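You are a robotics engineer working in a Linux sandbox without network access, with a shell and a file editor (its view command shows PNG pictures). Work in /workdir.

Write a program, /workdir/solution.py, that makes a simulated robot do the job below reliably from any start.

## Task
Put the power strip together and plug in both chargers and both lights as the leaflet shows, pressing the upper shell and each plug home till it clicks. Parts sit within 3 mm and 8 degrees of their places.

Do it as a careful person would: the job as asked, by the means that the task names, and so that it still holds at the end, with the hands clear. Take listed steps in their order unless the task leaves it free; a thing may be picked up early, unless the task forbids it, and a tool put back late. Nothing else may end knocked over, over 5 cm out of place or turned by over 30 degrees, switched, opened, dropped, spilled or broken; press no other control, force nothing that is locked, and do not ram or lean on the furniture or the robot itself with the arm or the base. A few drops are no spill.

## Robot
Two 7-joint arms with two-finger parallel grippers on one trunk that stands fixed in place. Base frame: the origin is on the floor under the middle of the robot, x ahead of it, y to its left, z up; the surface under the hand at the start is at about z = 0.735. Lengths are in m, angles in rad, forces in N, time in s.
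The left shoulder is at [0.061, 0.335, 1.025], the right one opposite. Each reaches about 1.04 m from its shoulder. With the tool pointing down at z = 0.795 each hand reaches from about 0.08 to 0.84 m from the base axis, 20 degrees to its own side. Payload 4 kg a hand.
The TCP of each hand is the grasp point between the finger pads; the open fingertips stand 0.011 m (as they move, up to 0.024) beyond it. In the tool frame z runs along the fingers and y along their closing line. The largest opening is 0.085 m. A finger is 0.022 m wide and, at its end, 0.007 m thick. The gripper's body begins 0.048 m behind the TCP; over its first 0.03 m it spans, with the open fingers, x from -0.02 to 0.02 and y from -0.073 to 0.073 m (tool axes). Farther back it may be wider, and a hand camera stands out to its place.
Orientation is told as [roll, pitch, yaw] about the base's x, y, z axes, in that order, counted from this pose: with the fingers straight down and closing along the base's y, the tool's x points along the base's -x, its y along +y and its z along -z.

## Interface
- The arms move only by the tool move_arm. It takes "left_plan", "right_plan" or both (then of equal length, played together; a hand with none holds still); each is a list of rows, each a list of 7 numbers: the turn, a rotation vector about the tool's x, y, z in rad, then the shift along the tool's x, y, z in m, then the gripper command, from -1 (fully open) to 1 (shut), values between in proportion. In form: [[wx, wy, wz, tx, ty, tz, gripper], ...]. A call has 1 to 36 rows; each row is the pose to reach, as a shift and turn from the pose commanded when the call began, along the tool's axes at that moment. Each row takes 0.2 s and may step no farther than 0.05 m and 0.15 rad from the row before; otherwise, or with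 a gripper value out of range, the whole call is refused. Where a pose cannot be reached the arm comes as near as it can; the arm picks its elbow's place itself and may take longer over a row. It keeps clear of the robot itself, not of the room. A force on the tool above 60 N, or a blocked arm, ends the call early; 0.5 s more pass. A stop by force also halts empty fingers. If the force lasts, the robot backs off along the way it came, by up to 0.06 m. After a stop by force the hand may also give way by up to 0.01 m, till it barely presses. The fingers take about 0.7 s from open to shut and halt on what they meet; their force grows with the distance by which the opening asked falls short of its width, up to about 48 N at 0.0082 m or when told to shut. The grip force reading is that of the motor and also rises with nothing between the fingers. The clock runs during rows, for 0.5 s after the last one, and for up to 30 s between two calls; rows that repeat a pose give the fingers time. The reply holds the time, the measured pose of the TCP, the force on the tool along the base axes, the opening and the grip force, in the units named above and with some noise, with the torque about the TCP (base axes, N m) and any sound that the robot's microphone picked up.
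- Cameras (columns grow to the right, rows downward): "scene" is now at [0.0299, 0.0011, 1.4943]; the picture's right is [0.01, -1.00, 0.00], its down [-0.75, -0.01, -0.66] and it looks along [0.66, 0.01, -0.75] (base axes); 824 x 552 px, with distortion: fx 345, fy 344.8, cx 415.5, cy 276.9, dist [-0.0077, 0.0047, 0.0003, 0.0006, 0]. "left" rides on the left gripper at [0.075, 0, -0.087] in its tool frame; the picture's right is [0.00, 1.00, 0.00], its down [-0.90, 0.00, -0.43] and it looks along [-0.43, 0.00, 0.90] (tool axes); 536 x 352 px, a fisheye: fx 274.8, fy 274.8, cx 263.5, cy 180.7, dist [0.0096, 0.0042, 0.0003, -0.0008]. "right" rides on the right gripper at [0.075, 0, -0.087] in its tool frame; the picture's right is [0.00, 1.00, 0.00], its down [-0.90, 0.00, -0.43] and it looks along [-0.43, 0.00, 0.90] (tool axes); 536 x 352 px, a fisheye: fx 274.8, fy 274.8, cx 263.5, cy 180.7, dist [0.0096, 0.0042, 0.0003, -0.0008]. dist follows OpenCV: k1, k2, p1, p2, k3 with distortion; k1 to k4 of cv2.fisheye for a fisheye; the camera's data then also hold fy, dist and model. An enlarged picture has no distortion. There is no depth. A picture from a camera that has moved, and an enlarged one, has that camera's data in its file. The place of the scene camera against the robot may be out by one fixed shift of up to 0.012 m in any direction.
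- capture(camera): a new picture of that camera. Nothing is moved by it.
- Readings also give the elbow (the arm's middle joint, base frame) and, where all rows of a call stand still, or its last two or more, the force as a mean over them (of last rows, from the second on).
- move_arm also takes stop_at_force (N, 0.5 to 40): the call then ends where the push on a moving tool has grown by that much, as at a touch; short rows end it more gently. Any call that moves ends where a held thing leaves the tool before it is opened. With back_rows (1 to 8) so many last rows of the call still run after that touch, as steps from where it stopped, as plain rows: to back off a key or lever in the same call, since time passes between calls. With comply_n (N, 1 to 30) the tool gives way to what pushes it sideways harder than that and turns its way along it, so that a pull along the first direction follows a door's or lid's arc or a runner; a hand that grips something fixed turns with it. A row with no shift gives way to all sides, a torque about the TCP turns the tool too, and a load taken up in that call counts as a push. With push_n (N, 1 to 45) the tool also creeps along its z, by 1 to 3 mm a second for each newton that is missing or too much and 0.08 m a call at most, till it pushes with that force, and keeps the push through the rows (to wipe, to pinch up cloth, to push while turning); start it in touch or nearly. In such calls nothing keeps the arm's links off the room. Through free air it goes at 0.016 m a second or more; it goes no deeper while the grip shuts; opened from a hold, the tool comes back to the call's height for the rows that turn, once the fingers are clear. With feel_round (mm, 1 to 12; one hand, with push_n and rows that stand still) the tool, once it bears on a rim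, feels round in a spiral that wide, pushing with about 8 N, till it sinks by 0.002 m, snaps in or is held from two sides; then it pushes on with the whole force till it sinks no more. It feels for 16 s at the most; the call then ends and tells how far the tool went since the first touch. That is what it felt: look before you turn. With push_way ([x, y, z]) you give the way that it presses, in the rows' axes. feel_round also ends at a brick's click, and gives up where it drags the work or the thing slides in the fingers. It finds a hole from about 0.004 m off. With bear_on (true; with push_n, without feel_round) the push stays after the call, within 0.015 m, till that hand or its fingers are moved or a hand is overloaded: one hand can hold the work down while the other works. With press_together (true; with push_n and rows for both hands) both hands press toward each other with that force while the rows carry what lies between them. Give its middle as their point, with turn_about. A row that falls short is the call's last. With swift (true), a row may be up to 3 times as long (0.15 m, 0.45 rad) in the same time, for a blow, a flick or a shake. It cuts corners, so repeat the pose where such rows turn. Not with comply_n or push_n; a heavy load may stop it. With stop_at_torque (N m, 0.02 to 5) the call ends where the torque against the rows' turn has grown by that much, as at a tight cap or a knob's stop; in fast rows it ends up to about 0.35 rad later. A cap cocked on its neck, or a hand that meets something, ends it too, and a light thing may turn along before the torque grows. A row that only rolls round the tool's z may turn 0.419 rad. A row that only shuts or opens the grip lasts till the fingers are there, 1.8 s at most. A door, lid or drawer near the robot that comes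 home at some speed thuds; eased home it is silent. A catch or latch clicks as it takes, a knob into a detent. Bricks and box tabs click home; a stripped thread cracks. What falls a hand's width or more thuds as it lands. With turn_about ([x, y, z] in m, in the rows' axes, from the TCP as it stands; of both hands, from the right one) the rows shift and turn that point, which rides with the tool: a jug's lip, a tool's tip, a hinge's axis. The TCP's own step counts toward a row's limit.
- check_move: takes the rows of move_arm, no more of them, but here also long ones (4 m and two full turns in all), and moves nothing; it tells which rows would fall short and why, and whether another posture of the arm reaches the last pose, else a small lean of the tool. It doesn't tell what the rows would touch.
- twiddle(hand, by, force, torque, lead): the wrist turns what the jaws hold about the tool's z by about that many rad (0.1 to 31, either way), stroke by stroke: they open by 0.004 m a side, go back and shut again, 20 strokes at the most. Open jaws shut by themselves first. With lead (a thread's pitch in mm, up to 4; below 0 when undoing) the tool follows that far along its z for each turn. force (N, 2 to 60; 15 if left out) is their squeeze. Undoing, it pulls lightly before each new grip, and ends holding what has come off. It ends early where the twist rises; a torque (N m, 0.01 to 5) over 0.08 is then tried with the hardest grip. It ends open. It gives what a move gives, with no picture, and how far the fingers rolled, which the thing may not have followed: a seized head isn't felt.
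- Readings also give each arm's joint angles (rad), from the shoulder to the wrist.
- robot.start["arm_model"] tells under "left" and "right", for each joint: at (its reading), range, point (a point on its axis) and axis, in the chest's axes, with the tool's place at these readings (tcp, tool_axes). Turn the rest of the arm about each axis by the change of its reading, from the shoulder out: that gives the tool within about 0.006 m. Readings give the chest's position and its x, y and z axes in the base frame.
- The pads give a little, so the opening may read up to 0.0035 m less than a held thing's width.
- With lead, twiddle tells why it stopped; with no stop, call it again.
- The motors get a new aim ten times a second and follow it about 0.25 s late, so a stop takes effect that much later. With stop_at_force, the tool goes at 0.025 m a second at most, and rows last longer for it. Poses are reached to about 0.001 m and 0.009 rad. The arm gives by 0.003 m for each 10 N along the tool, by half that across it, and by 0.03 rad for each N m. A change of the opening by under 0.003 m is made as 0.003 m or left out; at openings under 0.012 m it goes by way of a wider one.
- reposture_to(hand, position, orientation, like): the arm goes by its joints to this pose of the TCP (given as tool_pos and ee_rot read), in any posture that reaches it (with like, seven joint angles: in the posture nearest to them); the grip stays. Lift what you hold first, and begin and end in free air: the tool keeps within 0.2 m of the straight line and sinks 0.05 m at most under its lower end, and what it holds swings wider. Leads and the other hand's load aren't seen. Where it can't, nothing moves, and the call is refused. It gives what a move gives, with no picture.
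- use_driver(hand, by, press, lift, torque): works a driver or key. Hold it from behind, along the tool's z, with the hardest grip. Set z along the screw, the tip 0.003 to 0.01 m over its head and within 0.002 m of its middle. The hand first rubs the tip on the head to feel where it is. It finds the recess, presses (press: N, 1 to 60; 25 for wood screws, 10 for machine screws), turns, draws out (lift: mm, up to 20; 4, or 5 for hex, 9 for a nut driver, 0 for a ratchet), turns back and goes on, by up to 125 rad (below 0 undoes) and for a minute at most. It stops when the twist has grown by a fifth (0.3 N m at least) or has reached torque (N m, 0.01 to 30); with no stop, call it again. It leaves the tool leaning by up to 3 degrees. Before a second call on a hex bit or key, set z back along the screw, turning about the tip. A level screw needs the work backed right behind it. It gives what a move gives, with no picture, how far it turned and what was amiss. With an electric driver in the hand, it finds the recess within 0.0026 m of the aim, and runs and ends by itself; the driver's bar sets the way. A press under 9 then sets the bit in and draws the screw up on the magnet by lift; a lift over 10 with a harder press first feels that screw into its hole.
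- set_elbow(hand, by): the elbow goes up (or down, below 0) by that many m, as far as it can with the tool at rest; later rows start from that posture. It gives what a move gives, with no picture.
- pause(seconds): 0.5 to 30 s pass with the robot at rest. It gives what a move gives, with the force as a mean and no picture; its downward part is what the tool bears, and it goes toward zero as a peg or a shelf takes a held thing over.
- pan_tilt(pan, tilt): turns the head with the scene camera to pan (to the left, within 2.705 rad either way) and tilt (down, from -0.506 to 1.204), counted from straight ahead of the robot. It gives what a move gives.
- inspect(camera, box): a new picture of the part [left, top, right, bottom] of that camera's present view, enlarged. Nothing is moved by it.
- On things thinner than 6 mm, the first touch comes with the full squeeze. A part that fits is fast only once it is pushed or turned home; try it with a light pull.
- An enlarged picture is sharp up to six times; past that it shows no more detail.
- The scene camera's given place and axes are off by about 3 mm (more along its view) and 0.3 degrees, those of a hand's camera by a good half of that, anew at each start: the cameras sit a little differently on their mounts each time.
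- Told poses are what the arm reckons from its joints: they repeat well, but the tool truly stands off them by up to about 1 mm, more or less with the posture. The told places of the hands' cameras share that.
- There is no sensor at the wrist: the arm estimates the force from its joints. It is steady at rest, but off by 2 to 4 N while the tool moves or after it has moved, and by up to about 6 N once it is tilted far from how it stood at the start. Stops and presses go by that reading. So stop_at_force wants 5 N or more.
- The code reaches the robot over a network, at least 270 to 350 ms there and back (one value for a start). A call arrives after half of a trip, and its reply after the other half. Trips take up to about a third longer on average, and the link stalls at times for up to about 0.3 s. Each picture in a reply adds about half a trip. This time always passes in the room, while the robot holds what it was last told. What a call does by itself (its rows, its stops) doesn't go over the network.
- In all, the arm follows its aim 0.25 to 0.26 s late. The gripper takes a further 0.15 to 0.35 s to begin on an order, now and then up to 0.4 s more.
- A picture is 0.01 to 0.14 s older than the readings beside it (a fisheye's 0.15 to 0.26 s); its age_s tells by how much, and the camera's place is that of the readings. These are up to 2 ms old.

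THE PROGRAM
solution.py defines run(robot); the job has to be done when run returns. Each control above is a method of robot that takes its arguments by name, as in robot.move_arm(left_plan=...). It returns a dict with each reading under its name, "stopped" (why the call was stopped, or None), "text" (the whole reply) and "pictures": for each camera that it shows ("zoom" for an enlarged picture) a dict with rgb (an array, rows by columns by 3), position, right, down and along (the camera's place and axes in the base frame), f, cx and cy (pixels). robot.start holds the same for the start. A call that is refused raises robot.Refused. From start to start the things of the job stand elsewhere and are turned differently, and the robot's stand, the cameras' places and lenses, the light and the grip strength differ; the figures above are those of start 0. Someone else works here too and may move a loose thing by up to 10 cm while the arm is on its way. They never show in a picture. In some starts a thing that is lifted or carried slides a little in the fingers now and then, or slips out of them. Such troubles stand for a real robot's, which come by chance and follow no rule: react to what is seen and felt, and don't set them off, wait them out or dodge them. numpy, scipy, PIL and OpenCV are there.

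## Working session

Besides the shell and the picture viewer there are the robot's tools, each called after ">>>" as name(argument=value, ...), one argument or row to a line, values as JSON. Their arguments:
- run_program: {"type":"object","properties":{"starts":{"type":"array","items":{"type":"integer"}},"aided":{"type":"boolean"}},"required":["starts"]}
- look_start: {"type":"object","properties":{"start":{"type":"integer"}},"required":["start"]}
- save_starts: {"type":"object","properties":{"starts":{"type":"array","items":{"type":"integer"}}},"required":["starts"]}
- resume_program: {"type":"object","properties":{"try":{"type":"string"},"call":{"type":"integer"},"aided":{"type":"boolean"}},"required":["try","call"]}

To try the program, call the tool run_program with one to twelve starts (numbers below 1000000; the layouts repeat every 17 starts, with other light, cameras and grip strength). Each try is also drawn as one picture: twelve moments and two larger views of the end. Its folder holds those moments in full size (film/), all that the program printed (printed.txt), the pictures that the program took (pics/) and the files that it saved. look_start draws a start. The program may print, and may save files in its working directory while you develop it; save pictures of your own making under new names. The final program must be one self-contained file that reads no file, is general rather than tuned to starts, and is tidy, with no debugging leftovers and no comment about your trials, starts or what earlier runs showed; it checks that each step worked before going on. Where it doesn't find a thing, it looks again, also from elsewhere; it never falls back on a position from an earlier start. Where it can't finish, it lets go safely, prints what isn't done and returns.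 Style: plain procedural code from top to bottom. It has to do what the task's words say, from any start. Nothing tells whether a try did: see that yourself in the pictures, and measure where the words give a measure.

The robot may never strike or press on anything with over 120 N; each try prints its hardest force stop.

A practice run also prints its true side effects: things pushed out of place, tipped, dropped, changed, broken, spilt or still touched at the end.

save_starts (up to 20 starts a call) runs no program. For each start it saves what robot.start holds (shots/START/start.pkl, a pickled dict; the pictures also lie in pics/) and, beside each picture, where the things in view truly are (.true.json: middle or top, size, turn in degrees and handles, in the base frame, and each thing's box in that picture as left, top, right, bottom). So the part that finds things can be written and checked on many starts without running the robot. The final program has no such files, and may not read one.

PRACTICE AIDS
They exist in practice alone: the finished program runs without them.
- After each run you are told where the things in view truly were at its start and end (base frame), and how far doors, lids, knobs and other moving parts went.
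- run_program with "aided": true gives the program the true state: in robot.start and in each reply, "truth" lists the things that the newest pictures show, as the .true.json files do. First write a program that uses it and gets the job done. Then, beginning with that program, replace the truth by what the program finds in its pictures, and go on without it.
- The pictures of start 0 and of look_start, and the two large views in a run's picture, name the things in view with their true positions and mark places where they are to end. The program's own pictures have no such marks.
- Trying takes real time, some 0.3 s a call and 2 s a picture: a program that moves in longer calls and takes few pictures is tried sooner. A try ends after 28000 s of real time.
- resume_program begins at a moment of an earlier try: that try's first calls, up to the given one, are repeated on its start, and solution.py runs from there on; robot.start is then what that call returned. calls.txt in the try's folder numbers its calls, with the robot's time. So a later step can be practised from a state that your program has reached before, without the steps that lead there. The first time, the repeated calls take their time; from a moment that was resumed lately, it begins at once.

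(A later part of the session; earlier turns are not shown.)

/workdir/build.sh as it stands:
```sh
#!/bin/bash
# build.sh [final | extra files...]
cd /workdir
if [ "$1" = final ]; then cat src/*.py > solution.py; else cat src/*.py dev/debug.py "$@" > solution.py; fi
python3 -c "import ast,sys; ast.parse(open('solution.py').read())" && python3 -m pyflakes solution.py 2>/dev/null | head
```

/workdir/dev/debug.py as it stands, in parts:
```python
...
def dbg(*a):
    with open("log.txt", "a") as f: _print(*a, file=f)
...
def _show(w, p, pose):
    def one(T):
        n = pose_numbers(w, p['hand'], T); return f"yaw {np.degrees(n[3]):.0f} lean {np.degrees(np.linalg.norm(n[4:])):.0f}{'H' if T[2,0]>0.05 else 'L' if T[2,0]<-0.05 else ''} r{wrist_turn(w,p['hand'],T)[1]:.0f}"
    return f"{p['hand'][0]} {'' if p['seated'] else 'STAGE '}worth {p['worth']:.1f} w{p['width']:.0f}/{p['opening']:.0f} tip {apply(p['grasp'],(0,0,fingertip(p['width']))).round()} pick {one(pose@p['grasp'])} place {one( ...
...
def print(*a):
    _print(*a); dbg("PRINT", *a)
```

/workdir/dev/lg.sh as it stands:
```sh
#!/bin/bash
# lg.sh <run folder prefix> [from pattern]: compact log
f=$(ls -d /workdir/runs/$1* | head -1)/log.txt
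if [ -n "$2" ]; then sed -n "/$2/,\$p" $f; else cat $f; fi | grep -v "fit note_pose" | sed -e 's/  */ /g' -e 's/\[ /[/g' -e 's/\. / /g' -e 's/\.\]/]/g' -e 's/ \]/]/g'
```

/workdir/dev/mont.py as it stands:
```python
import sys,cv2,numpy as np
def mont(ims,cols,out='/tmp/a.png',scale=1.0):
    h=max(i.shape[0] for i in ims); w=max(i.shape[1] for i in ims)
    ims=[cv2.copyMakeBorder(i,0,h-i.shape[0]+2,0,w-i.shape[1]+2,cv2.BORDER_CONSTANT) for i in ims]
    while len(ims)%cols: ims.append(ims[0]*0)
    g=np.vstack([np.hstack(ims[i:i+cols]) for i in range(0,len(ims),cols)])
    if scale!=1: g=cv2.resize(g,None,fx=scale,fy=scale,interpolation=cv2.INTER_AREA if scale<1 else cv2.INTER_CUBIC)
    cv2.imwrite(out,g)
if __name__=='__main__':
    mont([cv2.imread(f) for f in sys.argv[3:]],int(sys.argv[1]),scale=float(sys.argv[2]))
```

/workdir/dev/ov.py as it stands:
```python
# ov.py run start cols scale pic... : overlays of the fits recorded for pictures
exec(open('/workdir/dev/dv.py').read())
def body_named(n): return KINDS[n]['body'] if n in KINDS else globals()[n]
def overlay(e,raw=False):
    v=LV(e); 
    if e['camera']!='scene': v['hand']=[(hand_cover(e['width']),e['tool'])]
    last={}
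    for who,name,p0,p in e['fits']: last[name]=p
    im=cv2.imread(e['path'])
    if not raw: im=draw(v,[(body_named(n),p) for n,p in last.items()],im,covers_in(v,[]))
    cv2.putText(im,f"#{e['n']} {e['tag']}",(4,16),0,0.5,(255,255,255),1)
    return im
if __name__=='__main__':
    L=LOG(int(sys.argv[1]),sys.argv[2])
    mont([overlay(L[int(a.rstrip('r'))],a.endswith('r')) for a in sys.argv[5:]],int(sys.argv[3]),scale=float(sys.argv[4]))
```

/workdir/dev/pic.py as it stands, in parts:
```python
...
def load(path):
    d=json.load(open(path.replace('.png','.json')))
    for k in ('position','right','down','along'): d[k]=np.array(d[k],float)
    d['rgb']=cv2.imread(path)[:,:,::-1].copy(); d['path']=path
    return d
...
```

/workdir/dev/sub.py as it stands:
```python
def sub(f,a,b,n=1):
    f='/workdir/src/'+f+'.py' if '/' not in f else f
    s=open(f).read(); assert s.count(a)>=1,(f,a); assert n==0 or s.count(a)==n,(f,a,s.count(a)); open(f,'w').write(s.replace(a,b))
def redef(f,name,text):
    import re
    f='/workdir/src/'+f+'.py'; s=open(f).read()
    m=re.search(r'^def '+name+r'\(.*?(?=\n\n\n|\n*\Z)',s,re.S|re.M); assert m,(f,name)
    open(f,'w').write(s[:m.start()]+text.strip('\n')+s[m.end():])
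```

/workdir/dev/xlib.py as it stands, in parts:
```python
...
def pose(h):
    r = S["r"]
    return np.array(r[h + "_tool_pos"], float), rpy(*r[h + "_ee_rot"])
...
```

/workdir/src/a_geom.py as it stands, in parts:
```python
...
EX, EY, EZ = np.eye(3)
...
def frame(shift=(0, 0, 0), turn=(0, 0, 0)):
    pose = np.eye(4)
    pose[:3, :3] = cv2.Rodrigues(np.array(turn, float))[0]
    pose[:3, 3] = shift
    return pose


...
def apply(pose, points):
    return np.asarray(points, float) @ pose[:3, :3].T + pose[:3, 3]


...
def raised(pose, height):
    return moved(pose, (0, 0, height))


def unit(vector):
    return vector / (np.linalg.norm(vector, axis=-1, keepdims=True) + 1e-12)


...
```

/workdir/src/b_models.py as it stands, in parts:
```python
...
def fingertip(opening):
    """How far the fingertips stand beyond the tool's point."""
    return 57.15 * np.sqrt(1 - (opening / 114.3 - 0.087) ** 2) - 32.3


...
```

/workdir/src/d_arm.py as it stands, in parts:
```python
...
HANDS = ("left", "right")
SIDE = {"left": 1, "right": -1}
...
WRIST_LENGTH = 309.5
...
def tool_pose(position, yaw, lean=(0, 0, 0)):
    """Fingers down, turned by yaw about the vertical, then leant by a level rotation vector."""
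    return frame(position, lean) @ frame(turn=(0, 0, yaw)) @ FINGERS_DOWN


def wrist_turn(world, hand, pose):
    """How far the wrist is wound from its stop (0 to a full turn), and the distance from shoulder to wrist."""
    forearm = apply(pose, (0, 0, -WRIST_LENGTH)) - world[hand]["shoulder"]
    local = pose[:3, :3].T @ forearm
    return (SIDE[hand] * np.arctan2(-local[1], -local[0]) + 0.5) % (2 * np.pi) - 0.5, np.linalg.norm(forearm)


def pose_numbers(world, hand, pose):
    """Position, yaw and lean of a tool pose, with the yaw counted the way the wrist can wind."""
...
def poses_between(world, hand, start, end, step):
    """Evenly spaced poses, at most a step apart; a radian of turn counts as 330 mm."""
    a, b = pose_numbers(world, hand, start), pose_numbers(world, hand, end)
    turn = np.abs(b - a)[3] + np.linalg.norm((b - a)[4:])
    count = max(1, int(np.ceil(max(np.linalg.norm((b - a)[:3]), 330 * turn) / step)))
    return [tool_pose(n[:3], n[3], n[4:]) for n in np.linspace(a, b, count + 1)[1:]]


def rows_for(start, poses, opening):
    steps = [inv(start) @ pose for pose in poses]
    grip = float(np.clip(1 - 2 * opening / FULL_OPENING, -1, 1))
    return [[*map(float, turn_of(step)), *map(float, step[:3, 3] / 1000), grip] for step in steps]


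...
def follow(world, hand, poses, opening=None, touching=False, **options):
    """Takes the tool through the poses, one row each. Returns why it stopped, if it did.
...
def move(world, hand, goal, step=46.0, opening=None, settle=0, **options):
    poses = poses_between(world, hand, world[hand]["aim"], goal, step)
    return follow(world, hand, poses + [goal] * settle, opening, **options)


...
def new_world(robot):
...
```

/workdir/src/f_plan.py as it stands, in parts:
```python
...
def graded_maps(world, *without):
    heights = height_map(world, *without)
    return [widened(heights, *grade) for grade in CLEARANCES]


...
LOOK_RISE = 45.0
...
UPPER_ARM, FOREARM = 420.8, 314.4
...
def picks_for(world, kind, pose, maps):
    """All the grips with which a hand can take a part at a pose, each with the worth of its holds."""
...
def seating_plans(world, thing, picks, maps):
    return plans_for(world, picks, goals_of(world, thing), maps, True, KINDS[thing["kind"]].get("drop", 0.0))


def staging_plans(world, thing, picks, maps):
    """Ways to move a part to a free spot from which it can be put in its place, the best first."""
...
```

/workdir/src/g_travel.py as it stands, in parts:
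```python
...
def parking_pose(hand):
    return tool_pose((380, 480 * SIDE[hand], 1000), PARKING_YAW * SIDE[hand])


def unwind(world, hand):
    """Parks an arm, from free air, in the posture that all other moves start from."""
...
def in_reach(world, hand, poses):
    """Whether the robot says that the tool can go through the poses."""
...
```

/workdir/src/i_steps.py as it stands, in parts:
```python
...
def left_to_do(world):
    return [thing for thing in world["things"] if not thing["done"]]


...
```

```bash
cd /workdir; ls -l --time-style=full-iso runs/014_*/film.png | cut -c30-; grep -h "DOUBT" runs/014_*/log.txt | sort | uniq -c; dev/lg.sh 014_start2 "== green" | grep -v "^ #.* t[0-9]" | grep -v "fit " | cut -c1-170 | head -50;  dev/lg.sh 014_start6 "== green" | grep -v "fit " | cut -c1-170 | head -70
```

```text
841 1970-01-01 00:00:00.000000000 +0000 runs/014_start13/film.png
449 1970-01-01 00:00:00.000000000 +0000 runs/014_start16/film.png
954 1970-01-01 00:00:00.000000000 +0000 runs/014_start2/film.png
568 1970-01-01 00:00:00.000000000 +0000 runs/014_start3/film.png
732 1970-01-01 00:00:00.000000000 +0000 runs/014_start6/film.png
105 1970-01-01 00:00:00.000000000 +0000 runs/014_start8/film.png
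      2   DOUBT contact bar 0.00 0
      1   DOUBT night light 0.67 14
      1   DOUBT night light 0.70 15
== green charger (call 173)
 PLAN green charger r STAGE worth -1.8 w40/54 tip [3 6 20] pick yaw -154 lean 25H r693 place yaw -90 lean 25H r556 6.3s
 #177 pic 48 right f 907 look_closely
 LOOK green charger True [876.3 -300.6 746.8] tilt 90 /90 err [-0.7 -0.6 -0.2] flat 0.2s
 #183 pic 49 right f 714 look_at_load
 LOAD [620.9 -180.5 801.2] tilt 90 /90 err [-0.1 -0.5 -1.8] None
== green charger (call 187)
 PLAN green charger l worth -1.2 w36/50 tip [0 0 13] pick yaw 0 lean 35L r635 place yaw 90 lean 55H r553 1.0s
 #191 pic 50 left f 824 look_closely
 LOOK green charger True [622.2 -179 756.1] tilt 90 /90 err [2.2 0 0.1] flat 0.2s
 #197 pic 51 left f 771 look_at_load
 LOAD [610.1 74.8 824.9] tilt 4 /4 err [1.1 -0.2 -0.1] None
 #198 pic 52 left f 355 arm_error
== pink charger (call 208)
 check: right hand would fall short: row 8, 9 (row 8: joint 7 at its end (1 is at the shoulder); short by 0.009 m and 0.454 rad; another posture of the arm reaches the 
 check: right hand would fall short: row 5, 6, 7, 8, 9 (row 5: joint 7 at its end (1 is at the shoulder); short by 0.011 m and 0.838 rad; another posture of the arm rea
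 check: right hand would fall short: row 8, 9 (row 8: joint 7 at its end (1 is at the shoulder); short by 0.009 m and 0.454 rad; another posture of the arm reaches the 
 check: right hand would fall short: row 8, 9 (row 8: joint 7 at its end (1 is at the shoulder); short by 0.009 m and 0.454 rad; another posture of the arm reaches the 
 check: right hand would fall short: row 8, 9 (row 8: joint 7 at its end (1 is at the shoulder); short by 0.008 m and 0.436 rad; another posture of the arm reaches the 
 check: right hand would fall short: row 7, 8 (row 7: joint 7 at its end (1 is at the shoulder); short by 0.009 m and 0.471 rad; another posture of the arm reaches the 
 check: right hand would fall short: row 7, 8 (row 7: joint 7 at its end (1 is at the shoulder); short by 0.009 m and 0.489 rad; another posture of the arm reaches the 
 check: right hand would fall short: row 5, 6, 7, 8, 9 (row 5: joint 7 at its end (1 is at the shoulder); short by 0.012 m and 0.855 rad; another posture of the arm rea
 check: right hand would fall short: row 8, 9 (row 8: joint 7 at its end (1 is at the shoulder); short by 0.009 m and 0.454 rad; another posture of the arm reaches the 
 check: right hand would fall short: row 5, 6, 7, 8, 9 (row 5: joint 7 at its end (1 is at the shoulder); short by 0.013 m and 0.89 rad; another posture of the arm reac
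 check: right hand would fall short: row 5, 6, 7, 8, 9 (row 5: joint 7 at its end (1 is at the shoulder); short by 0.013 m and 0.925 rad; another posture of the arm rea
 check: right hand would fall short: row 5, 6, 7, 8, 9 (row 5: joint 7 at its end (1 is at the shoulder); short by 0.011 m and 0.803 rad; another posture of the arm rea
 PLAN pink charger None 1.8s
PRINT Trouble: there is no way to grip the pink charger
== pink charger (call 221)
 check: right hand would fall short: row 8, 9 (row 8: joint 7 at its end (1 is at the shoulder); short by 0.009 m and 0.454 rad; another posture of the arm reaches the 
 check: right hand would fall short: row 5, 6, 7, 8, 9 (row 5: joint 7 at its end (1 is at the shoulder); short by 0.011 m and 0.838 rad; another posture of the arm rea
 check: right hand would fall short: row 8, 9 (row 8: joint 7 at its end (1 is at the shoulder); short by 0.009 m and 0.454 rad; another posture of the arm reaches the 
 check: right hand would fall short: row 8, 9 (row 8: joint 7 at its end (1 is at the shoulder); short by 0.009 m and 0.454 rad; another posture of the arm reaches the 
 check: right hand would fall short: row 8, 9 (row 8: joint 7 at its end (1 is at the shoulder); short by 0.008 m and 0.436 rad; another posture of the arm reaches the 
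 check: right hand would fall short: row 7, 8 (row 7: joint 7 at its end (1 is at the shoulder); short by 0.009 m and 0.471 rad; another posture of the arm reaches the 
 check: right hand would fall short: row 7, 8 (row 7: joint 7 at its end (1 is at the shoulder); short by 0.009 m and 0.489 rad; another posture of the arm reaches the 
 check: right hand would fall short: row 5, 6, 7, 8, 9 (row 5: joint 7 at its end (1 is at the shoulder); short by 0.012 m and 0.855 rad; another posture of the arm rea
 check: right hand would fall short: row 8, 9 (row 8: joint 7 at its end (1 is at the shoulder); short by 0.009 m and 0.454 rad; another posture of the arm reaches the 
 check: right hand would fall short: row 5, 6, 7, 8, 9 (row 5: joint 7 at its end (1 is at the shoulder); short by 0.013 m and 0.89 rad; another posture of the arm reac
 check: right hand would fall short: row 5, 6, 7, 8, 9 (row 5: joint 7 at its end (1 is at the shoulder); short by 0.013 m and 0.925 rad; another posture of the arm rea
 check: right hand would fall short: row 5, 6, 7, 8, 9 (row 5: joint 7 at its end (1 is at the shoulder); short by 0.011 m and 0.803 rad; another posture of the arm rea
 PLAN pink charger None 0.5s
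PRINT Trouble: there is no way to grip the pink charger
== pink charger (call 233)
 check: right hand would fall short: row 8, 9 (row 8: joint 7 at its end (1 is at the shoulder); short by 0.009 m and 0.454 rad; another posture of the arm reaches the 
 check: right hand would fall short: row 5, 6, 7, 8, 9 (row 5: joint 7 at its end (1 is at the shoulder); short by 0.011 m and 0.838 rad; another posture of the arm rea
 check: right hand would fall short: row 8, 9 (row 8: joint 7 at its end (1 is at the shoulder); short by 0.009 m and 0.454 rad; another posture of the arm reaches the 
 check: right hand would fall short: row 8, 9 (row 8: joint 7 at its end (1 is at the shoulder); short by 0.009 m and 0.454 rad; another posture of the arm reaches the 
 check: right hand would fall short: row 8, 9 (row 8: joint 7 at its end (1 is at the shoulder); short by 0.008 m and 0.436 rad; another posture of the arm reaches the 
 check: right hand would fall short: row 7, 8 (row 7: joint 7 at its end (1 is at the shoulder); short by 0.009 m and 0.471 rad; another posture of the arm reaches the 
== green charger (call 174)
 #175 t334 l [379.6 479.9 1001.1] e [-0.4 -0.1 1.1] [1 -3 1] F [2 1 0] w61.2 0N 
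 PLAN green charger r STAGE worth 0.6 w36/50 tip [7 0 17] pick yaw -152 lean 0 r631 place yaw -180 lean 0 r502 9.9s
 #177 t338 r [685.1 -300.5 817.4] e [-0.1 0.5 -0.1] [-1 2 -1] F [-2 0 -1] w50.4 0N 
 #178 pic 48 right f 721 look_closely
 LOOK green charger False [688.9 -299 756] tilt 90 /90 err [0.9 -0 -0] flat 0.2s
PRINT Trouble: the green charger isn't where it was
 #179 t342 r [380.3 -479.7 1000.2] e [0.3 0.3 0.2] [-4 -1 -1] F [-2 -1 1] w50.4 0N 
== green charger (call 179)
 #180 pic 49 scene f 1335 scene_views
 #181 pic 50 scene f 1280 scene_views
 SURVEY green charger [689.1 -299 756] tilt 90 /90 err [1.1 -0 -0] flat
 SURVEYED 0.6s
 #182 t347 r [687 -291.8 840.7] e [-0 -0 -0.3] [-2 -1 -2] F [-3 2 0] w85.1 0N 
 #183 pic 51 right f 867 look_closely
 LOOK green charger True [688.8 -299.6 756] tilt 90 /90 err [0.8 -0.6 -0] flat 0.2s
 LOOK night light True [654.1 -359.7 759.1] tilt 90 /90 err [0.1 -0.7 0.1] flat 0.8s
 PLAN green charger r STAGE worth 0.6 w36/50 tip [7 0 17] pick yaw -152 lean 0 r631 place yaw -180 lean 0 r502 7.7s
 #185 t360 r [685.6 -301.3 817.3] e [0.5 0.3 -0.2] [3 4 0] F [-2 0 0] w50.4 0N 
 #186 pic 52 right f 718 look_closely
 LOOK green charger False [688.8 -299.6 756] tilt 90 /90 err [0.8 -0.6 -0] flat 0.2s
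PRINT Trouble: the green charger isn't where it was
 #187 t364 r [379.9 -480.4 1000.3] e [-0.1 -0.4 0.3] [0 -4 4] F [-1 1 0] w50.4 0N 
== green charger (call 187)
 #188 pic 53 scene f 1335 scene_views
 #189 pic 54 scene f 1280 scene_views
 SURVEY green charger [658 -294.9 771.5] tilt 0 /90 err [-30 4.1 15.5] flat
 SURVEYED 0.5s
 PLAN green charger r worth 1.6 w36/50 tip [-2 0 7] pick yaw -60 lean 0 r607 place yaw -90 lean 0 r665 2.0s
 #191 t371 r [659.4 -296.5 833.9] e [0.6 -0.1 -0.2] [3 -1 1] F [-3 0 1] w50.4 0N 
 #192 pic 55 right f 956 look_closely
 LOOK green charger True [673.9 -291.4 773.5] tilt 8 /90 err [-14.1 7.6 17.5] 0.7s
 PLAN green charger r worth 1.6 w36/50 tip [-2 0 7] pick yaw -62 lean 3 r616 place yaw -90 lean 5H r649 2.1s
 #194 t376 r [674.5 -292.8 835.6] e [-0 -0.1 -0.8] [-1 1 2] F [-2 -2 0] w50.4 0N 
 #195 pic 56 right f 842 look_closely
 LOOK green charger True [678.9 -298 757] tilt 3 /90 err [-9.1 1 1] 0.6s
 PLAN green charger r worth 1.6 w36/50 tip [3 0 7] pick yaw -62 lean 2 r621 place yaw -90 lean 5L r683 1.4s
 #197 t381 r [676.9 -294.2 819.7] e [-0 -0.2 -0.1] [-2 3 2] F [-2 1 1] w50.4 0N 
 #198 pic 57 right f 791 look_closely
 LOOK green charger True [679.3 -298.6 755] tilt 2 /90 err [-8.7 0.4 -1] 0.6s
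 #199 t383 r [676.9 -294.4 804.4] e [-0.3 -0.1 0.1] [-1 -2 2] F [-2 1 0] w50.4 0N 
 #200 t386 r [677.1 -294.4 772.2] e [-0.1 -0.1 -0.6] [-1 -2 0] F [-1 1 0] w50.4 0N 8.0 
 #201 t387 r [677.3 -294.2 773.1] e [0.1 0.1 0.3] [-1 -2 0] F [-1 1 1] w46.9 41N 
 #202 t388 r [677.2 -294.3 773] e [-0 0 0.2] [-1 -2 0] F [-1 1 0] w50.0 0N 
PRINT Trouble: the fingers didn't close squarely on the green charger
 #203 t390 r [676.8 -294.5 815] e [-0.4 -0.2 -0.1] [0 -4 0] F [0 0 -1] w50.0 0N 
 #204 t393 r [380.3 -479.6 1000.1] e [0.3 0.4 0.1] [2 3 3] F [-1 0 1] w50.0 0N 
== green charger (call 204)
 PLAN green charger r worth 1.6 w36/50 tip [3 0 7] pick yaw -62 lean 3 r621 place yaw -90 lean 5L r683 1.2s
 #206 t398 r [677.5 -294.7 816.9] e [0.3 -0.4 -0.9] [-1 2 -3] F [0 -1 0] w50.0 0N 
 #207 pic 58 right f 784 look_closely
 LOOK green charger True [683 -303.6 756.1] tilt 90 /90 err [0 -0.6 0.1] flat 1.0s
 PLAN green charger r STAGE worth 0.6 w36/50 tip [7 0 17] pick yaw -155 lean 0 r625 place yaw -180 lean 0 r502 7.4s
 #209 t411 r [679.3 -305.7 817.7] e [0.1 -0.3 0] [-3 -1 2] F [-1 -1 2] w50.0 0N 
 #210 pic 59 right f 757 look_closely
 LOOK green charger False [683 -303.6 756.1] tilt 90 /90 err [0 -0.6 0.1] flat 0.2s
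PRINT Trouble: the green charger isn't where it was
 #211 t415 r [380 -479.8 1000.1] e [0 0.2 0.1] [1 -4 -1] F [-2 1 -1] w50.0 0N 
== green charger (call 211)
 #212 pic 60 scene f 1335 scene_views
 #213 pic 61 scene f 1280 scene_views
 SURVEY green charger [683.5 -303.2 756] tilt 90 /90 err [0.5 -0.2 -0] flat
 SURVEYED 0.6s
 #214 t420 r [681.3 -296 840.6] e [-0.1 -0 -0.4] [-1 5 0] F [-1 0 0] w85.1 0N 
 #215 pic 62 right f 920 look_closely
 LOOK green charger True [683 -304 756] tilt 90 /90 err [-0 -1 0] flat 0.2s
 LOOK night light True [654.1 -360 759.1] tilt 90 /90 err [0.1 -1 0.1] flat 0.7s
 PLAN green charger r STAGE worth 0.6 w36/50 tip [7 0 17] pick yaw -155 lean 0 r625 place yaw -180 lean 0 r502 7.6s
 #217 t432 r [679.3 -305.7 817.6] e [0.1 0.1 0] [0 4 4] F [-2 0 -1] w50.4 0N 
 #218 pic 63 right f 757 look_closely
```

```bash
cd /workdir && python3 dev/ov.py 14 6 3 0.9 48 48r 51 55 56 57; dev/lg.sh 014_start6 "== green" | grep "fit judge" | head -12
```

```text
 fit judge green charger d [-0.8 -0.6 0.2] deg [-0.3 -0.6 1] sc 0.48 sup 65
 fit judge green charger d [-0.4 -0.2 -0.6] deg [-0 0.3 -0] sc 0.37 sup 40
 fit judge green charger d [-0.4 -0.5 0] deg [0.1 -0.1 0.5] sc 0.49 sup 70
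 fit judge green charger d [-0 0.2 0.3] deg [0.3 0.7 -0.2] sc 0.34 sup 40
 fit judge night light d [-0.2 -0.1 0.7] deg [-0.2 -0.3 0.4] sc 0.46 sup 46
 fit judge night light d [-0 -0.3 -0.4] deg [0.6 -0.3 0.4] sc 0.27 sup 23
 fit judge green charger d [-0.5 -0 0.2] deg [-0.2 -0.9 0.4] sc 0.50 sup 68
 fit judge green charger d [-0.1 -0 -0.1] deg [-0.7 1.3 -0] sc 0.37 sup 42
 fit judge green charger d [0.7 -5.3 0.6] deg [-3.3 -8.5 0.2] sc 0.09 sup -15
 fit judge green charger d [-3.1 -1.8 -0.4] deg [-0.1 0.3 -0.5] sc 0.09 sup -14
 fit judge green charger d [0.8 0.2 0.4] deg [1.8 -4.5 2.3] sc 0.23 sup 7
 fit judge green charger d [-0.4 0.3 0.8] deg [-0.3 -0.6 0.6] sc 0.24 sup 11
```

View /tmp/a.png

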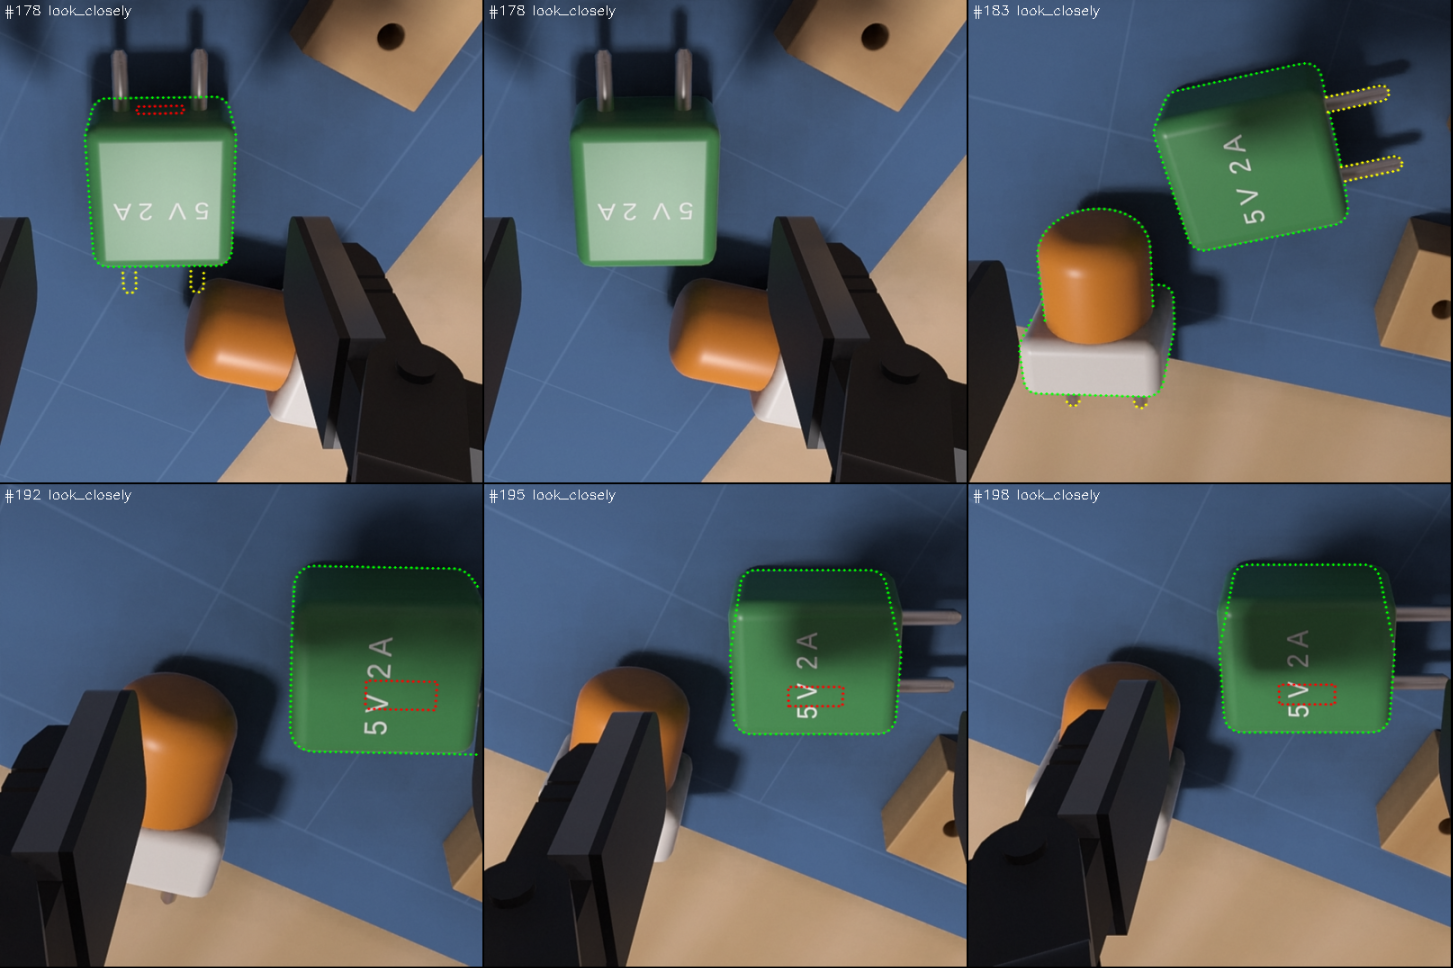

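```bash
cd /workdir && cat > dev/t_state.py <<'EOF'
# t_state.py run start call : plans for the next thing in a saved state
exec(open('/workdir/dev/dv.py').read())
def show(w,p,pose):
    def one(T):
        n=pose_numbers(w,p['hand'],T); return f"yaw {np.degrees(n[3]):.0f} lean {np.degrees(np.linalg.norm(n[4:])):.0f}{'H' if T[2,0]>0.05 else 'L' if T[2,0]<-0.05 else ''} r{wrist_turn(w,p['hand'],T)[1]:.0f} wound {wrist_turn(w,p['hand'],T)[0]:.2f}"
    return f"{p['hand'][0]} worth {p['worth']:.1f} w{p['width']:.0f}/{p['opening']:.0f} tip {apply(p['grasp'],(0,0,fingertip(p['width']))).round()} pick {one(pose@p['grasp'])} place {one(p['target']@p['grasp'])}"
def STATE(run,start,call): return pickle.load(open(f'/workdir/runs/{int(run):03d}_start{start}/state{call}.pkl','rb'))
if __name__=='__main__':
    w=STATE(*sys.argv[1:4]); t=left_to_do(w)[0]
    maps=graded_maps(w,t); K=picks_for(w,t['kind'],t['pose'],maps)
    for p in seating_plans(w,t,K,maps)[:12]: print(show(w,p,t['pose']))
    for p in staging_plans(w,t,K,maps)[:5]: print('STAGE',show(w,p,t['pose']))
EOF
python3 dev/t_state.py 14 2 208; python3 - <<'EOF'
import json,pickle
s=pickle.load(open('/workdir/shots/2/start.pkl','rb'))
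for h in ('left','right'):
    m=s['arm_model'][h]; print(h, {k:m[k] for k in m})
EOF
```

```text
r worth -2.3 w36/50 tip [ 2.  0. 23.] pick yaw -134 lean 45H r606 wound 1.84 place yaw -270 lean 45L r566 wound 4.89
r worth -2.3 w36/50 tip [ 2.  0. 23.] pick yaw -314 lean 45L r606 wound 4.98 place yaw -90 lean 45H r566 wound 1.75
r worth -2.3 w36/50 tip [ 2.  0. 23.] pick yaw -134 lean 40H r614 wound 1.91 place yaw -270 lean 50L r562 wound 4.83
r worth -2.4 w36/50 tip [ 0.  0. 20.] pick yaw -134 lean 50H r601 wound 1.76 place yaw -270 lean 40L r572 wound 4.95
r worth -2.4 w36/50 tip [ 0.  0. 20.] pick yaw -134 lean 55H r597 wound 1.67 place yaw -270 lean 35L r579 wound 5.01
r worth -2.4 w36/50 tip [ 2.  0. 23.] pick yaw -134 lean 35H r625 wound 1.98 place yaw -270 lean 55L r560 wound 4.76
r worth -2.5 w36/50 tip [ 2.  0. 23.] pick yaw -134 lean 30H r637 wound 2.05 place yaw -270 lean 60L r559 wound 4.69
r worth -2.6 w36/50 tip [ 2.  0. 23.] pick yaw -314 lean 40L r614 wound 5.05 place yaw -90 lean 50H r562 wound 1.69
r worth -2.8 w36/50 tip [-2.  0. 23.] pick yaw -134 lean 60H r595 wound 1.58 place yaw -270 lean 30L r588 wound 5.06
r worth -3.0 w36/50 tip [ 2.  0. 23.] pick yaw -314 lean 35L r625 wound 5.13 place yaw -90 lean 55H r560 wound 1.62
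r worth -3.3 w36/50 tip [ 2.  0. 23.] pick yaw -314 lean 30L r637 wound 5.19 place yaw -90 lean 60H r559 wound 1.55
r worth -3.7 w36/50 tip [-7.  0. 13.] pick yaw -314 lean 50L r603 wound 4.92 place yaw -90 lean 40H r570 wound 1.79
STAGE r worth -1.3 w36/50 tip [ 2.  0. 23.] pick yaw -134 lean 15H r682 wound 2.20 place yaw -225 lean 15H r544 wound 4.34
STAGE r worth -1.4 w36/50 tip [ 2.  0. 27.] pick yaw -134 lean 10H r698 wound 2.24 place yaw -225 lean 10H r554 wound 4.30
STAGE r worth -1.4 w36/50 tip [ 2.  0. 23.] pick yaw -134 lean 20H r666 wound 2.16 place yaw -225 lean 20H r534 wound 4.39
STAGE r worth -1.5 w36/50 tip [ 2.  0. 23.] pick yaw -134 lean 15H r682 wound 2.20 place yaw -180 lean 15H r493 wound 3.47
STAGE r worth -1.5 w36/50 tip [ 2.  0. 27.] pick yaw -134 lean 10H r698 wound 2.24 place yaw -180 lean 10H r517 wound 3.45
left {'at': [-0.19234, 0.42097, -0.6058, 1.54584, 0.24592, 1.25053, 2.68763], 'range': [[-3.05433, 3.05433], [-2.19911, 2.19911], [-3.05433, 3.05433], [0.03491, 2.53073], [-3.05433, 3.05433], [-2.04204, 2.04204], [-3.05433, 3.05433]], 'point': [[0.06, 0.33, -0.1284], [0.059, 0.3353, 0.0], [0.1421, 0.358, 0.192], [0.2243, 0.3686, 0.3855], [0.4002, 0.2767, 0.3217], [0.4907, 0.2327, 0.2886], [0.4908, 0.2322, 0.1211]], 'axis': [[0.0, 0.0, -1.0], [-0.1911, 0.9816, 0.0], [0.4011, 0.0781, 0.9127], [0.353, 0.9062, -0.2327], [0.855, -0.4134, -0.3131], [0.4349, 0.9005, -0.0014], [0.0011, -0.0021, -1.0]], 'slides': [False, False, False, False, False, False, False], 'tcp': [0.491, 0.2319, -0.0209], 'tool_axes': [[-1.0, -0.0041, -0.0011], [-0.0041, 1.0, -0.0021], [0.0011, -0.0021, -1.0]]}
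right {'at': [-0.39881, 0.60511, -1.05243, 1.56207, 0.54053, 1.29154, 2.41205], 'range': [[-3.05433, 3.05433], [-2.19911, 2.19911], [-3.05433, 3.05433], [0.03491, 2.53073], [-3.05433, 3.05433], [-2.04204, 2.04204], [-3.05433, 3.05433]], 'point': [[0.06, -0.33, -0.1284], [0.0579, -0.335, 0.0], [0.1657, -0.3873, 0.173], [0.273, -0.4291, 0.3492], [0.4196, -0.291, 0.2951], [0.4955, -0.223, 0.266], [0.4955, -0.2229, 0.0985]], 'axis': [[0.0, 0.0, 1.0], [0.3884, 0.9215, 0.0], [-0.5242, 0.2209, -0.8224], [-0.4659, 0.734, 0.4941], [-0.7174, -0.6402, 0.2747], [-0.666, 0.7459, -0.0008], [-0.0012, 0.0, 1.0]], 'slides': [False, False, False, False, False, False, False], 'tcp': [0.4957, -0.2229, -0.0435], 'tool_axes': [[-1.0, 0.0008, -0.0012], [0.0008, 1.0, 0.0], [0.0012, 0.0, -1.0]]}
```

```bash
cd /workdir && cat > /tmp/j7.py <<'EOF'
exec(open('/workdir/dev/t_state.py').read().split("if __name__")[0])
def wound2(w,hand,pose,swivel=0):
    wr=apply(pose,(0,0,-WRIST_LENGTH))-w[hand]['shoulder']; span=np.linalg.norm(wr); along=unit(wr)
    a=np.arccos(np.clip((span**2+FOREARM**2-UPPER_ARM**2)/(2*span*FOREARM),-1,1))
    up=unit(EZ-along[2]*along); up=frame(turn=along*swivel*-SIDE[hand])[:3,:3]@up
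    f=np.cos(a)*along-np.sin(a)*up; local=pose[:3,:3].T@f
    return (SIDE[hand]*np.arctan2(-local[1],-local[0])+0.5)%(2*np.pi)-0.5, np.arccos(local[2])
w=STATE(14,2,208); t=left_to_do(w)[0]
maps=graded_maps(w,t); K=picks_for(w,t['kind'],t['pose'],maps)
for p in seating_plans(w,t,K,maps)[:12]:
    print([np.array([wrist_turn(w,p['hand'],T)[0],*wound2(w,p['hand'],T),*wound2(w,p['hand'],T,0.5)]) for T in (t['pose']@p['grasp'],p['target']@p['grasp'])])
EOF
python3 /tmp/j7.py; head -c 1500 runs/014_start2/calls.txt; grep -c . runs/014_start2/calls.txt
```

```text
[array([1.84, 1.15, 0.78, 1.51, 0.54]), array([4.89, 4.18, 0.9 , 4.56, 0.64])]
[array([4.98, 4.29, 0.78, 4.66, 0.54]), array([1.75, 1.04, 0.9 , 1.42, 0.64])]
[array([1.91, 1.32, 0.76, 1.74, 0.57]), array([4.83, 4.06, 0.95, 4.38, 0.66])]
[array([1.76, 1.01, 0.82, 1.3 , 0.55]), array([4.95, 4.31, 0.86, 4.74, 0.65])]
[array([1.67, 0.87, 0.88, 1.08, 0.58]), array([5.01, 4.46, 0.85, 4.91, 0.68])]
[array([1.98, 1.51, 0.77, 1.93, 0.63]), array([4.76, 3.95, 1.01, 4.21, 0.69])]
[array([2.05, 1.68, 0.8 , 2.08, 0.71]), array([4.69, 3.86, 1.08, 4.07, 0.74])]
[array([5.05, 4.47, 0.76, 4.88, 0.57]), array([1.69, 0.92, 0.95, 1.24, 0.66])]
[array([1.58, 0.76, 0.95, 0.9 , 0.63]), array([5.06, 4.62, 0.85, 5.07, 0.74])]
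[array([5.13, 4.65, 0.77, 5.07, 0.63]), array([1.62, 0.81, 1.01, 1.07, 0.69])]
[array([5.19, 4.83, 0.8 , 5.23, 0.71]), array([1.55, 0.72, 1.08, 0.93, 0.74])]
[array([4.92, 4.17, 0.82, 4.47, 0.55]), array([1.79, 1.15, 0.86, 1.57, 0.64])]
1 2.4 s reposture_to
2 5.9 s reposture_to
3 6.3 s inspect
4 7.2 s inspect
5 7.8 s inspect
6 11.3 s move_arm
7 11.8 s inspect
8 15.3 s move_arm
9 15.8 s inspect
10 19.9 s move_arm
11 20.3 s inspect
12 25.4 s move_arm
13 29.0 s move_arm
14 29.4 s inspect
15 33.0 s move_arm
16 33.4 s inspect
17 37.4 s move_arm
18 37.8 s inspect
19 52.8 s move_arm
20 53.2 s check_move
21 57.6 s move_arm
22 58.0 s inspect
23 59.5 s move_arm
24 61.9 s move_arm
25 63.3 s move_arm
26 65.0 s move_arm
27 67.4 s move_arm
28 67.8 s inspect
29 68.5 s inspect
30 70.1 s move_arm
31 72.1 s move_arm
32 74.0 s move_arm
33 75.5 s move_arm
34 77.5 s move_arm
35 77.8 s inspect
36 78.9 s check_move
37 81.3 s move_arm
38 81.7 s inspect
39 83.3 s move_arm
40 85.6 s move_arm
41 87.0 s move_arm
42 88.7 s move_arm
43 90.8 s move_arm
44 91.2 s inspect
45 91.9 s inspect
46 93.5 s move_arm
47 95.6 s move_arm
48 97.5 s move_arm
49 99.0 s move_arm
50 100.9 s move_arm
51 101.3 s inspect
52 104.1 s check_move
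53 108.1 s move_arm
54 108.6 s inspect
55 110.7 s move_arm
56 112.9 s move_arm
57 114.4 s move_arm
58 116.0 s move_arm
59 118.3 s move_arm
60 118.7 s inspect
61 119.5 s inspect
62 121.0 s move_arm
63 123.1 s move_arm
64 125.8 s move_arm
65 127.7 s move_arm
66 129.9 s move_arm
67 130.3 s inspect
68 133.2 s check_move
69 136.9 s move_arm
70 137.4 s inspect
71 139.0 s move_arm
72 141.2 s move_arm
73 143.2 s move_arm
74 145.0 s move_arm
75 147.2 s move_arm
76 147.6 s inspect
77 148.3 s inspect
78 149.9 s move_arm
79 152.0 s 353
```

```bash
cd /workdir && cat > /tmp/x.py <<'EOF'
def run(robot):
    world = new_world(robot)
    for hand in HANDS: unwind(world, hand)
    rb = world["robot"]; out = []
    def rec(hand, tag):
        L = rb.last; p = world[hand]["pose"]
        out.append((hand, p.copy(), L[hand + "_joint angles"], L[hand + "_elbow"]))
        n = pose_numbers(world, hand, p)
        dbg("J", tag, hand[0], p[:3, 3].round(), "yaw %.0f" % np.degrees(n[3]), np.degrees(n[4:6]).round(), "wound %.2f" % wrist_turn(world, hand, p)[0], np.array(L[hand + "_joint angles"]), np.array(L[hand + "_elbow"]))
    hand = "right"
    def pose_of(pos, yaw, lean):
        p = tool_pose(pos, np.radians(yaw)); return p @ frame(turn=(0, np.radians(lean), 0))
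    for seq in ([((800, -350, 880), -134, 45), ((610, 28, 900), -270, -45)], [((800, -350, 880), -134, -45), ((610, 28, 900), -270, 45)], [((800, -350, 880), -314, 45)], [((800, -350, 880), -314, -45)]):
        for pos, yaw, lean in seq:
            goal = pose_of(pos, yaw, lean)
            dbg("H" if goal[2, 0] > 0 else "L", in_reach(world, hand, [goal]))
            P = poses_between(world, hand, world[hand]["aim"], goal, 46)
            for i in range(0, len(P), 9):
                follow(world, hand, P[i:i + 9]); rec(hand, i)
        move(world, hand, parking_pose(hand)); rec(hand, "park"); unwind(world, hand)
    _pickle.dump(out, open("joints.pkl", "wb"))
EOF
./build.sh /tmp/x.py
```

```text
(no output)
```

>>> run_program(
  starts=[2],
)

```text
start 2: the program crashed; ended at 42 s after 18 calls; force stops 0; side effects: none; picture: runs/015_start2/film.png
truly, at the start (base frame, m): brass contact bar middle [0.715, 0.055, 0.751], turned -90.0 degrees; brass contact bar middle [0.775, 0.055, 0.751], turned -90.0 degrees; overload breaker middle [0.58, 0.295, 0.76], turned -84.0 degrees; rocker module middle [0.59, 0.23, 0.761], turned -95.0 degrees; charging module middle [0.67, 0.285, 0.759], turned -86.0 degrees; socket insert middle [0.76, 0.28, 0.759], turned -87.0 degrees; socket insert middle [0.75, 0.2, 0.759], turned -96.0 degrees; socket insert middle [0.628, -0.292, 0.759], turned 28.0 degrees; upper shell middle [0.67, 0.365, 0.759], turned 0.0 degrees; green travel charger middle [0.877, -0.3, 0.747], turned -65.0 degrees; pink travel charger middle [0.802, -0.352, 0.747], turned -39.0 degrees; orange night light middle [0.549, -0.25, 0.759], turned 118.0 degrees; purple stick lamp middle [0.75, -0.095, 0.777], turned -90.0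 degrees; lower shell middle [0.61, 0.04, 0.75], turned -90.0 degrees; blue work board middle [0.67, 0.04, 0.748], turned -90.0 degrees
truly, at the end (base frame, m): brass contact bar middle [0.715, 0.055, 0.751], turned -90.0 degrees; brass contact bar middle [0.775, 0.055, 0.751], turned -90.0 degrees; overload breaker middle [0.58, 0.295, 0.76], turned -84.0 degrees; rocker module middle [0.59, 0.23, 0.761], turned -95.0 degrees; charging module middle [0.67, 0.285, 0.759], turned -86.0 degrees; socket insert middle [0.76, 0.28, 0.759], turned -87.0 degrees; socket insert middle [0.75, 0.2, 0.759], turned -96.0 degrees; socket insert middle [0.628, -0.292, 0.759], turned 28.0 degrees; upper shell middle [0.67, 0.365, 0.759], turned 0.0 degrees; green travel charger middle [0.877, -0.3, 0.747], turned -65.0 degrees; pink travel charger middle [0.802, -0.352, 0.747], turned -39.0 degrees; orange night light middle [0.549, -0.25, 0.759], turned 118.0 degrees; purple stick lamp middle [0.75, -0.095, 0.777], turned -90.0 degrees; blue work board middle [0.67, 0.04, 0.748], turned -90.0 degrees; lower shell middle [0.61, 0.04, 0.75], turned -90.0 degrees; power strip leaflet middle [0.945, 0.04, 0.868], turned -90.0 degrees
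Traceback (most recent call last):
  File "solution.py", line 1808, in run
    follow(world, hand, P[i:i + 9]); rec(hand, i)
    ~~~~~~^^^^^^^^^^^^^^^^^^^^^^^^^
  File "solution.py", line 1713, in follow
    r = _follow(world, hand, poses, opening, touching, **options)
  File "solution.py", line 577, in follow
    reply = world["robot"].move_arm(**{hand + "_plan": rows_for(arm["aim"], part, arm["opening"])}, **options)
  File "solution.py", line 1733, in call
    try: r = getattr(self.r, name)(**k)
             ~~~~~~~~~~~~~~~~~~~~~^^^^^
Refused: row 1 steps farther than a row can; nothing moved
```

```bash
cd /workdir && dev/lg.sh 015 | grep -v "^ #" | cut -c1-330
```

```text
 repost left [-0.529, 0.164, -0.098, 1.834, 0.016, 1.143, 2.367] None
 repost right [-0.541, 0.168, -0.112, 1.833, 0.017, 1.145, 2.363] None
H True
J 0 r [650 -395 923] yaw -111 [21 -20] wound 1.69 [-0.43 0.65 -0.14 1.5 -0.5 0.84 1.84] [0.29 -0.44 1.36]
J 9 r [800 -349 880] yaw -134 [32 -31] wound 2.01 [-0.39 0.98 -0.22 1.14 -0.74 0.79 1.58] [0.38 -0.47 1.26]
L True
J 0 r [722 -194 888] yaw -189 [38 -19] wound 3.24 [-0.1 0.85 -0.03 1.34 -0.91 0.88 0.5] [0.38 -0.37 1.3]
J 9 r [645 -41 896] yaw -245 [43 -6] wound 4.47 [0.21 0.83 0.12 1.38 -1.02 1 -0.66] [0.37 -0.27 1.31]
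J 18 r [609 28 900] yaw -270 [45 -0] wound 5.01 [0.33 0.84 0.15 1.37 -1.07 1.04 -1.18] [0.36 -0.23 1.31]
J park r [380 -480 1000] yaw -69 [0 -0] wound 0.78 [-0.48 0.16 -0.04 1.84 0.01 1.14 2.38] [0.12 -0.37 1.44]
 repost right [-0.48, 0.162, -0.042, 1.838, 0.005, 1.141, 2.377] None
 check: right hand would fall short: row 3 (row 3: joint 6 at its end (1 is at the shoulder); short by 0.147 m and 0.454 rad; no clear posture reaches the last pose fro
L False
J 0 r [650 -397 923] yaw -111 [-21 20] wound 1.83 [0.09 1.13 0.17 0.47 0.21 1.9 1.25] [0.44 -0.3 1.2]
J 9 r [664 -392 918] yaw -113 [-22 21] wound 1.88 [0.11 1.26 0.43 0.2 0.01 2.05 1.27] [0.46 -0.29 1.15]
 check: right hand would fall short: row 3, 4 (row 3: joint 6 at its end (1 is at the shoulder); short by 0.029 m and 0.192 rad; no clear posture reaches the last pose 
H False
J 0 r [644 -235 912] yaw -172 [-31 13] wound 3.18 [0.5 1.17 0.59 0.52 -0.05 1.86 -0.01] [0.4 -0.15 1.19]
J 9 r [627 -120 906] yaw -215 [-37 7] wound 4.12 [0.63 1.31 0.56 0.21 0.01 2.05 -0.97] [0.39 -0.1 1.13]
 REFUSED move_arm row 1 steps farther than a row can; nothing moved
```

```bash
cd /workdir && python3 - <<'EOF'
exec(open('dev/sub.py').read())
redef('g_travel','in_reach','''
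def in_reach(world, hand, poses):
    """Whether the robot says that the tool can go through the poses."""
    path = [world[hand]["aim"]]
    for pose in poses:
        path += poses_between(world, hand, path[-1], pose, 180)
    rows = np.array(rows_for(path[0], path[1:], world[hand]["opening"]))
    for before, row in zip(rows, rows[1:]):
        if np.linalg.norm(row[:3] - before[:3]) > np.pi:
            row[:3] -= 2 * np.pi * unit(row[:3])
    try:
        return "fall short" not in world["robot"].check_move(**{hand + "_plan": rows.tolist()})["text"]
    except world["robot"].Refused:
        return False
''')
EOF
cat > /tmp/x.py <<'EOF'
def run(robot):
    world = new_world(robot)
    for hand in HANDS: unwind(world, hand)
    old = _pickle.load(open("/workdir/runs/014_start2/state208.pkl", "rb"))
    for k in ("things", "strip", "leaflet"): world[k] = old[k]
    t = left_to_do(world)[0]; maps = graded_maps(world, t); K = picks_for(world, t["kind"], t["pose"], maps)
    for plan in seating_plans(world, t, K, maps)[:12] + staging_plans(world, t, K, maps)[:12]:
        start, end = t["pose"] @ plan["grasp"], plan["target"] @ plan["grasp"]
        dbg(_show(world, plan, t["pose"]), in_reach(world, plan["hand"], [raised(start, LOOK_RISE), start, raised(end, 60), end]))
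EOF
./build.sh /tmp/x.py
```

```text
(no output)
```

>>> run_program(
  starts=[2],
  aided=true,
)

```text
start 2: the program ran to its end; ended at 25 s after 26 calls; force stops 0; side effects: none; picture: runs/016_start2/film.png
truly, at the start (base frame, m): brass contact bar middle [0.715, 0.055, 0.751], turned -90.0 degrees; brass contact bar middle [0.775, 0.055, 0.751], turned -90.0 degrees; overload breaker middle [0.58, 0.295, 0.76], turned -84.0 degrees; rocker module middle [0.59, 0.23, 0.761], turned -95.0 degrees; charging module middle [0.67, 0.285, 0.759], turned -86.0 degrees; socket insert middle [0.76, 0.28, 0.759], turned -87.0 degrees; socket insert middle [0.75, 0.2, 0.759], turned -96.0 degrees; socket insert middle [0.628, -0.292, 0.759], turned 28.0 degrees; upper shell middle [0.67, 0.365, 0.759], turned 0.0 degrees; green travel charger middle [0.877, -0.3, 0.747], turned -65.0 degrees; pink travel charger middle [0.802, -0.352, 0.747], turned -39.0 degrees; orange night light middle [0.549, -0.25, 0.759], turned 118.0 degrees; purple stick lamp middle [0.75, -0.095, 0.777], turned -90.0 degrees; lower shell middle [0.61, 0.04, 0.75], turned -90.0 degrees; blue work board middle [0.67, 0.04, 0.748], turned -90.0 degrees
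truly, at the end (base frame, m): brass contact bar middle [0.715, 0.055, 0.751], turned -90.0 degrees; brass contact bar middle [0.775, 0.055, 0.751], turned -90.0 degrees; overload breaker middle [0.58, 0.295, 0.76], turned -84.0 degrees; rocker module middle [0.59, 0.23, 0.761], turned -95.0 degrees; charging module middle [0.67, 0.285, 0.759], turned -86.0 degrees; socket insert middle [0.76, 0.28, 0.759], turned -87.0 degrees; socket insert middle [0.75, 0.2, 0.759], turned -96.0 degrees; socket insert middle [0.628, -0.292, 0.759], turned 28.0 degrees; upper shell middle [0.67, 0.365, 0.759], turned 0.0 degrees; green travel charger middle [0.877, -0.3, 0.747], turned -65.0 degrees; pink travel charger middle [0.802, -0.352, 0.747], turned -39.0 degrees; orange night light middle [0.549, -0.25, 0.759], turned 118.0 degrees; purple stick lamp middle [0.75, -0.095, 0.777], turned -90.0 degrees
```

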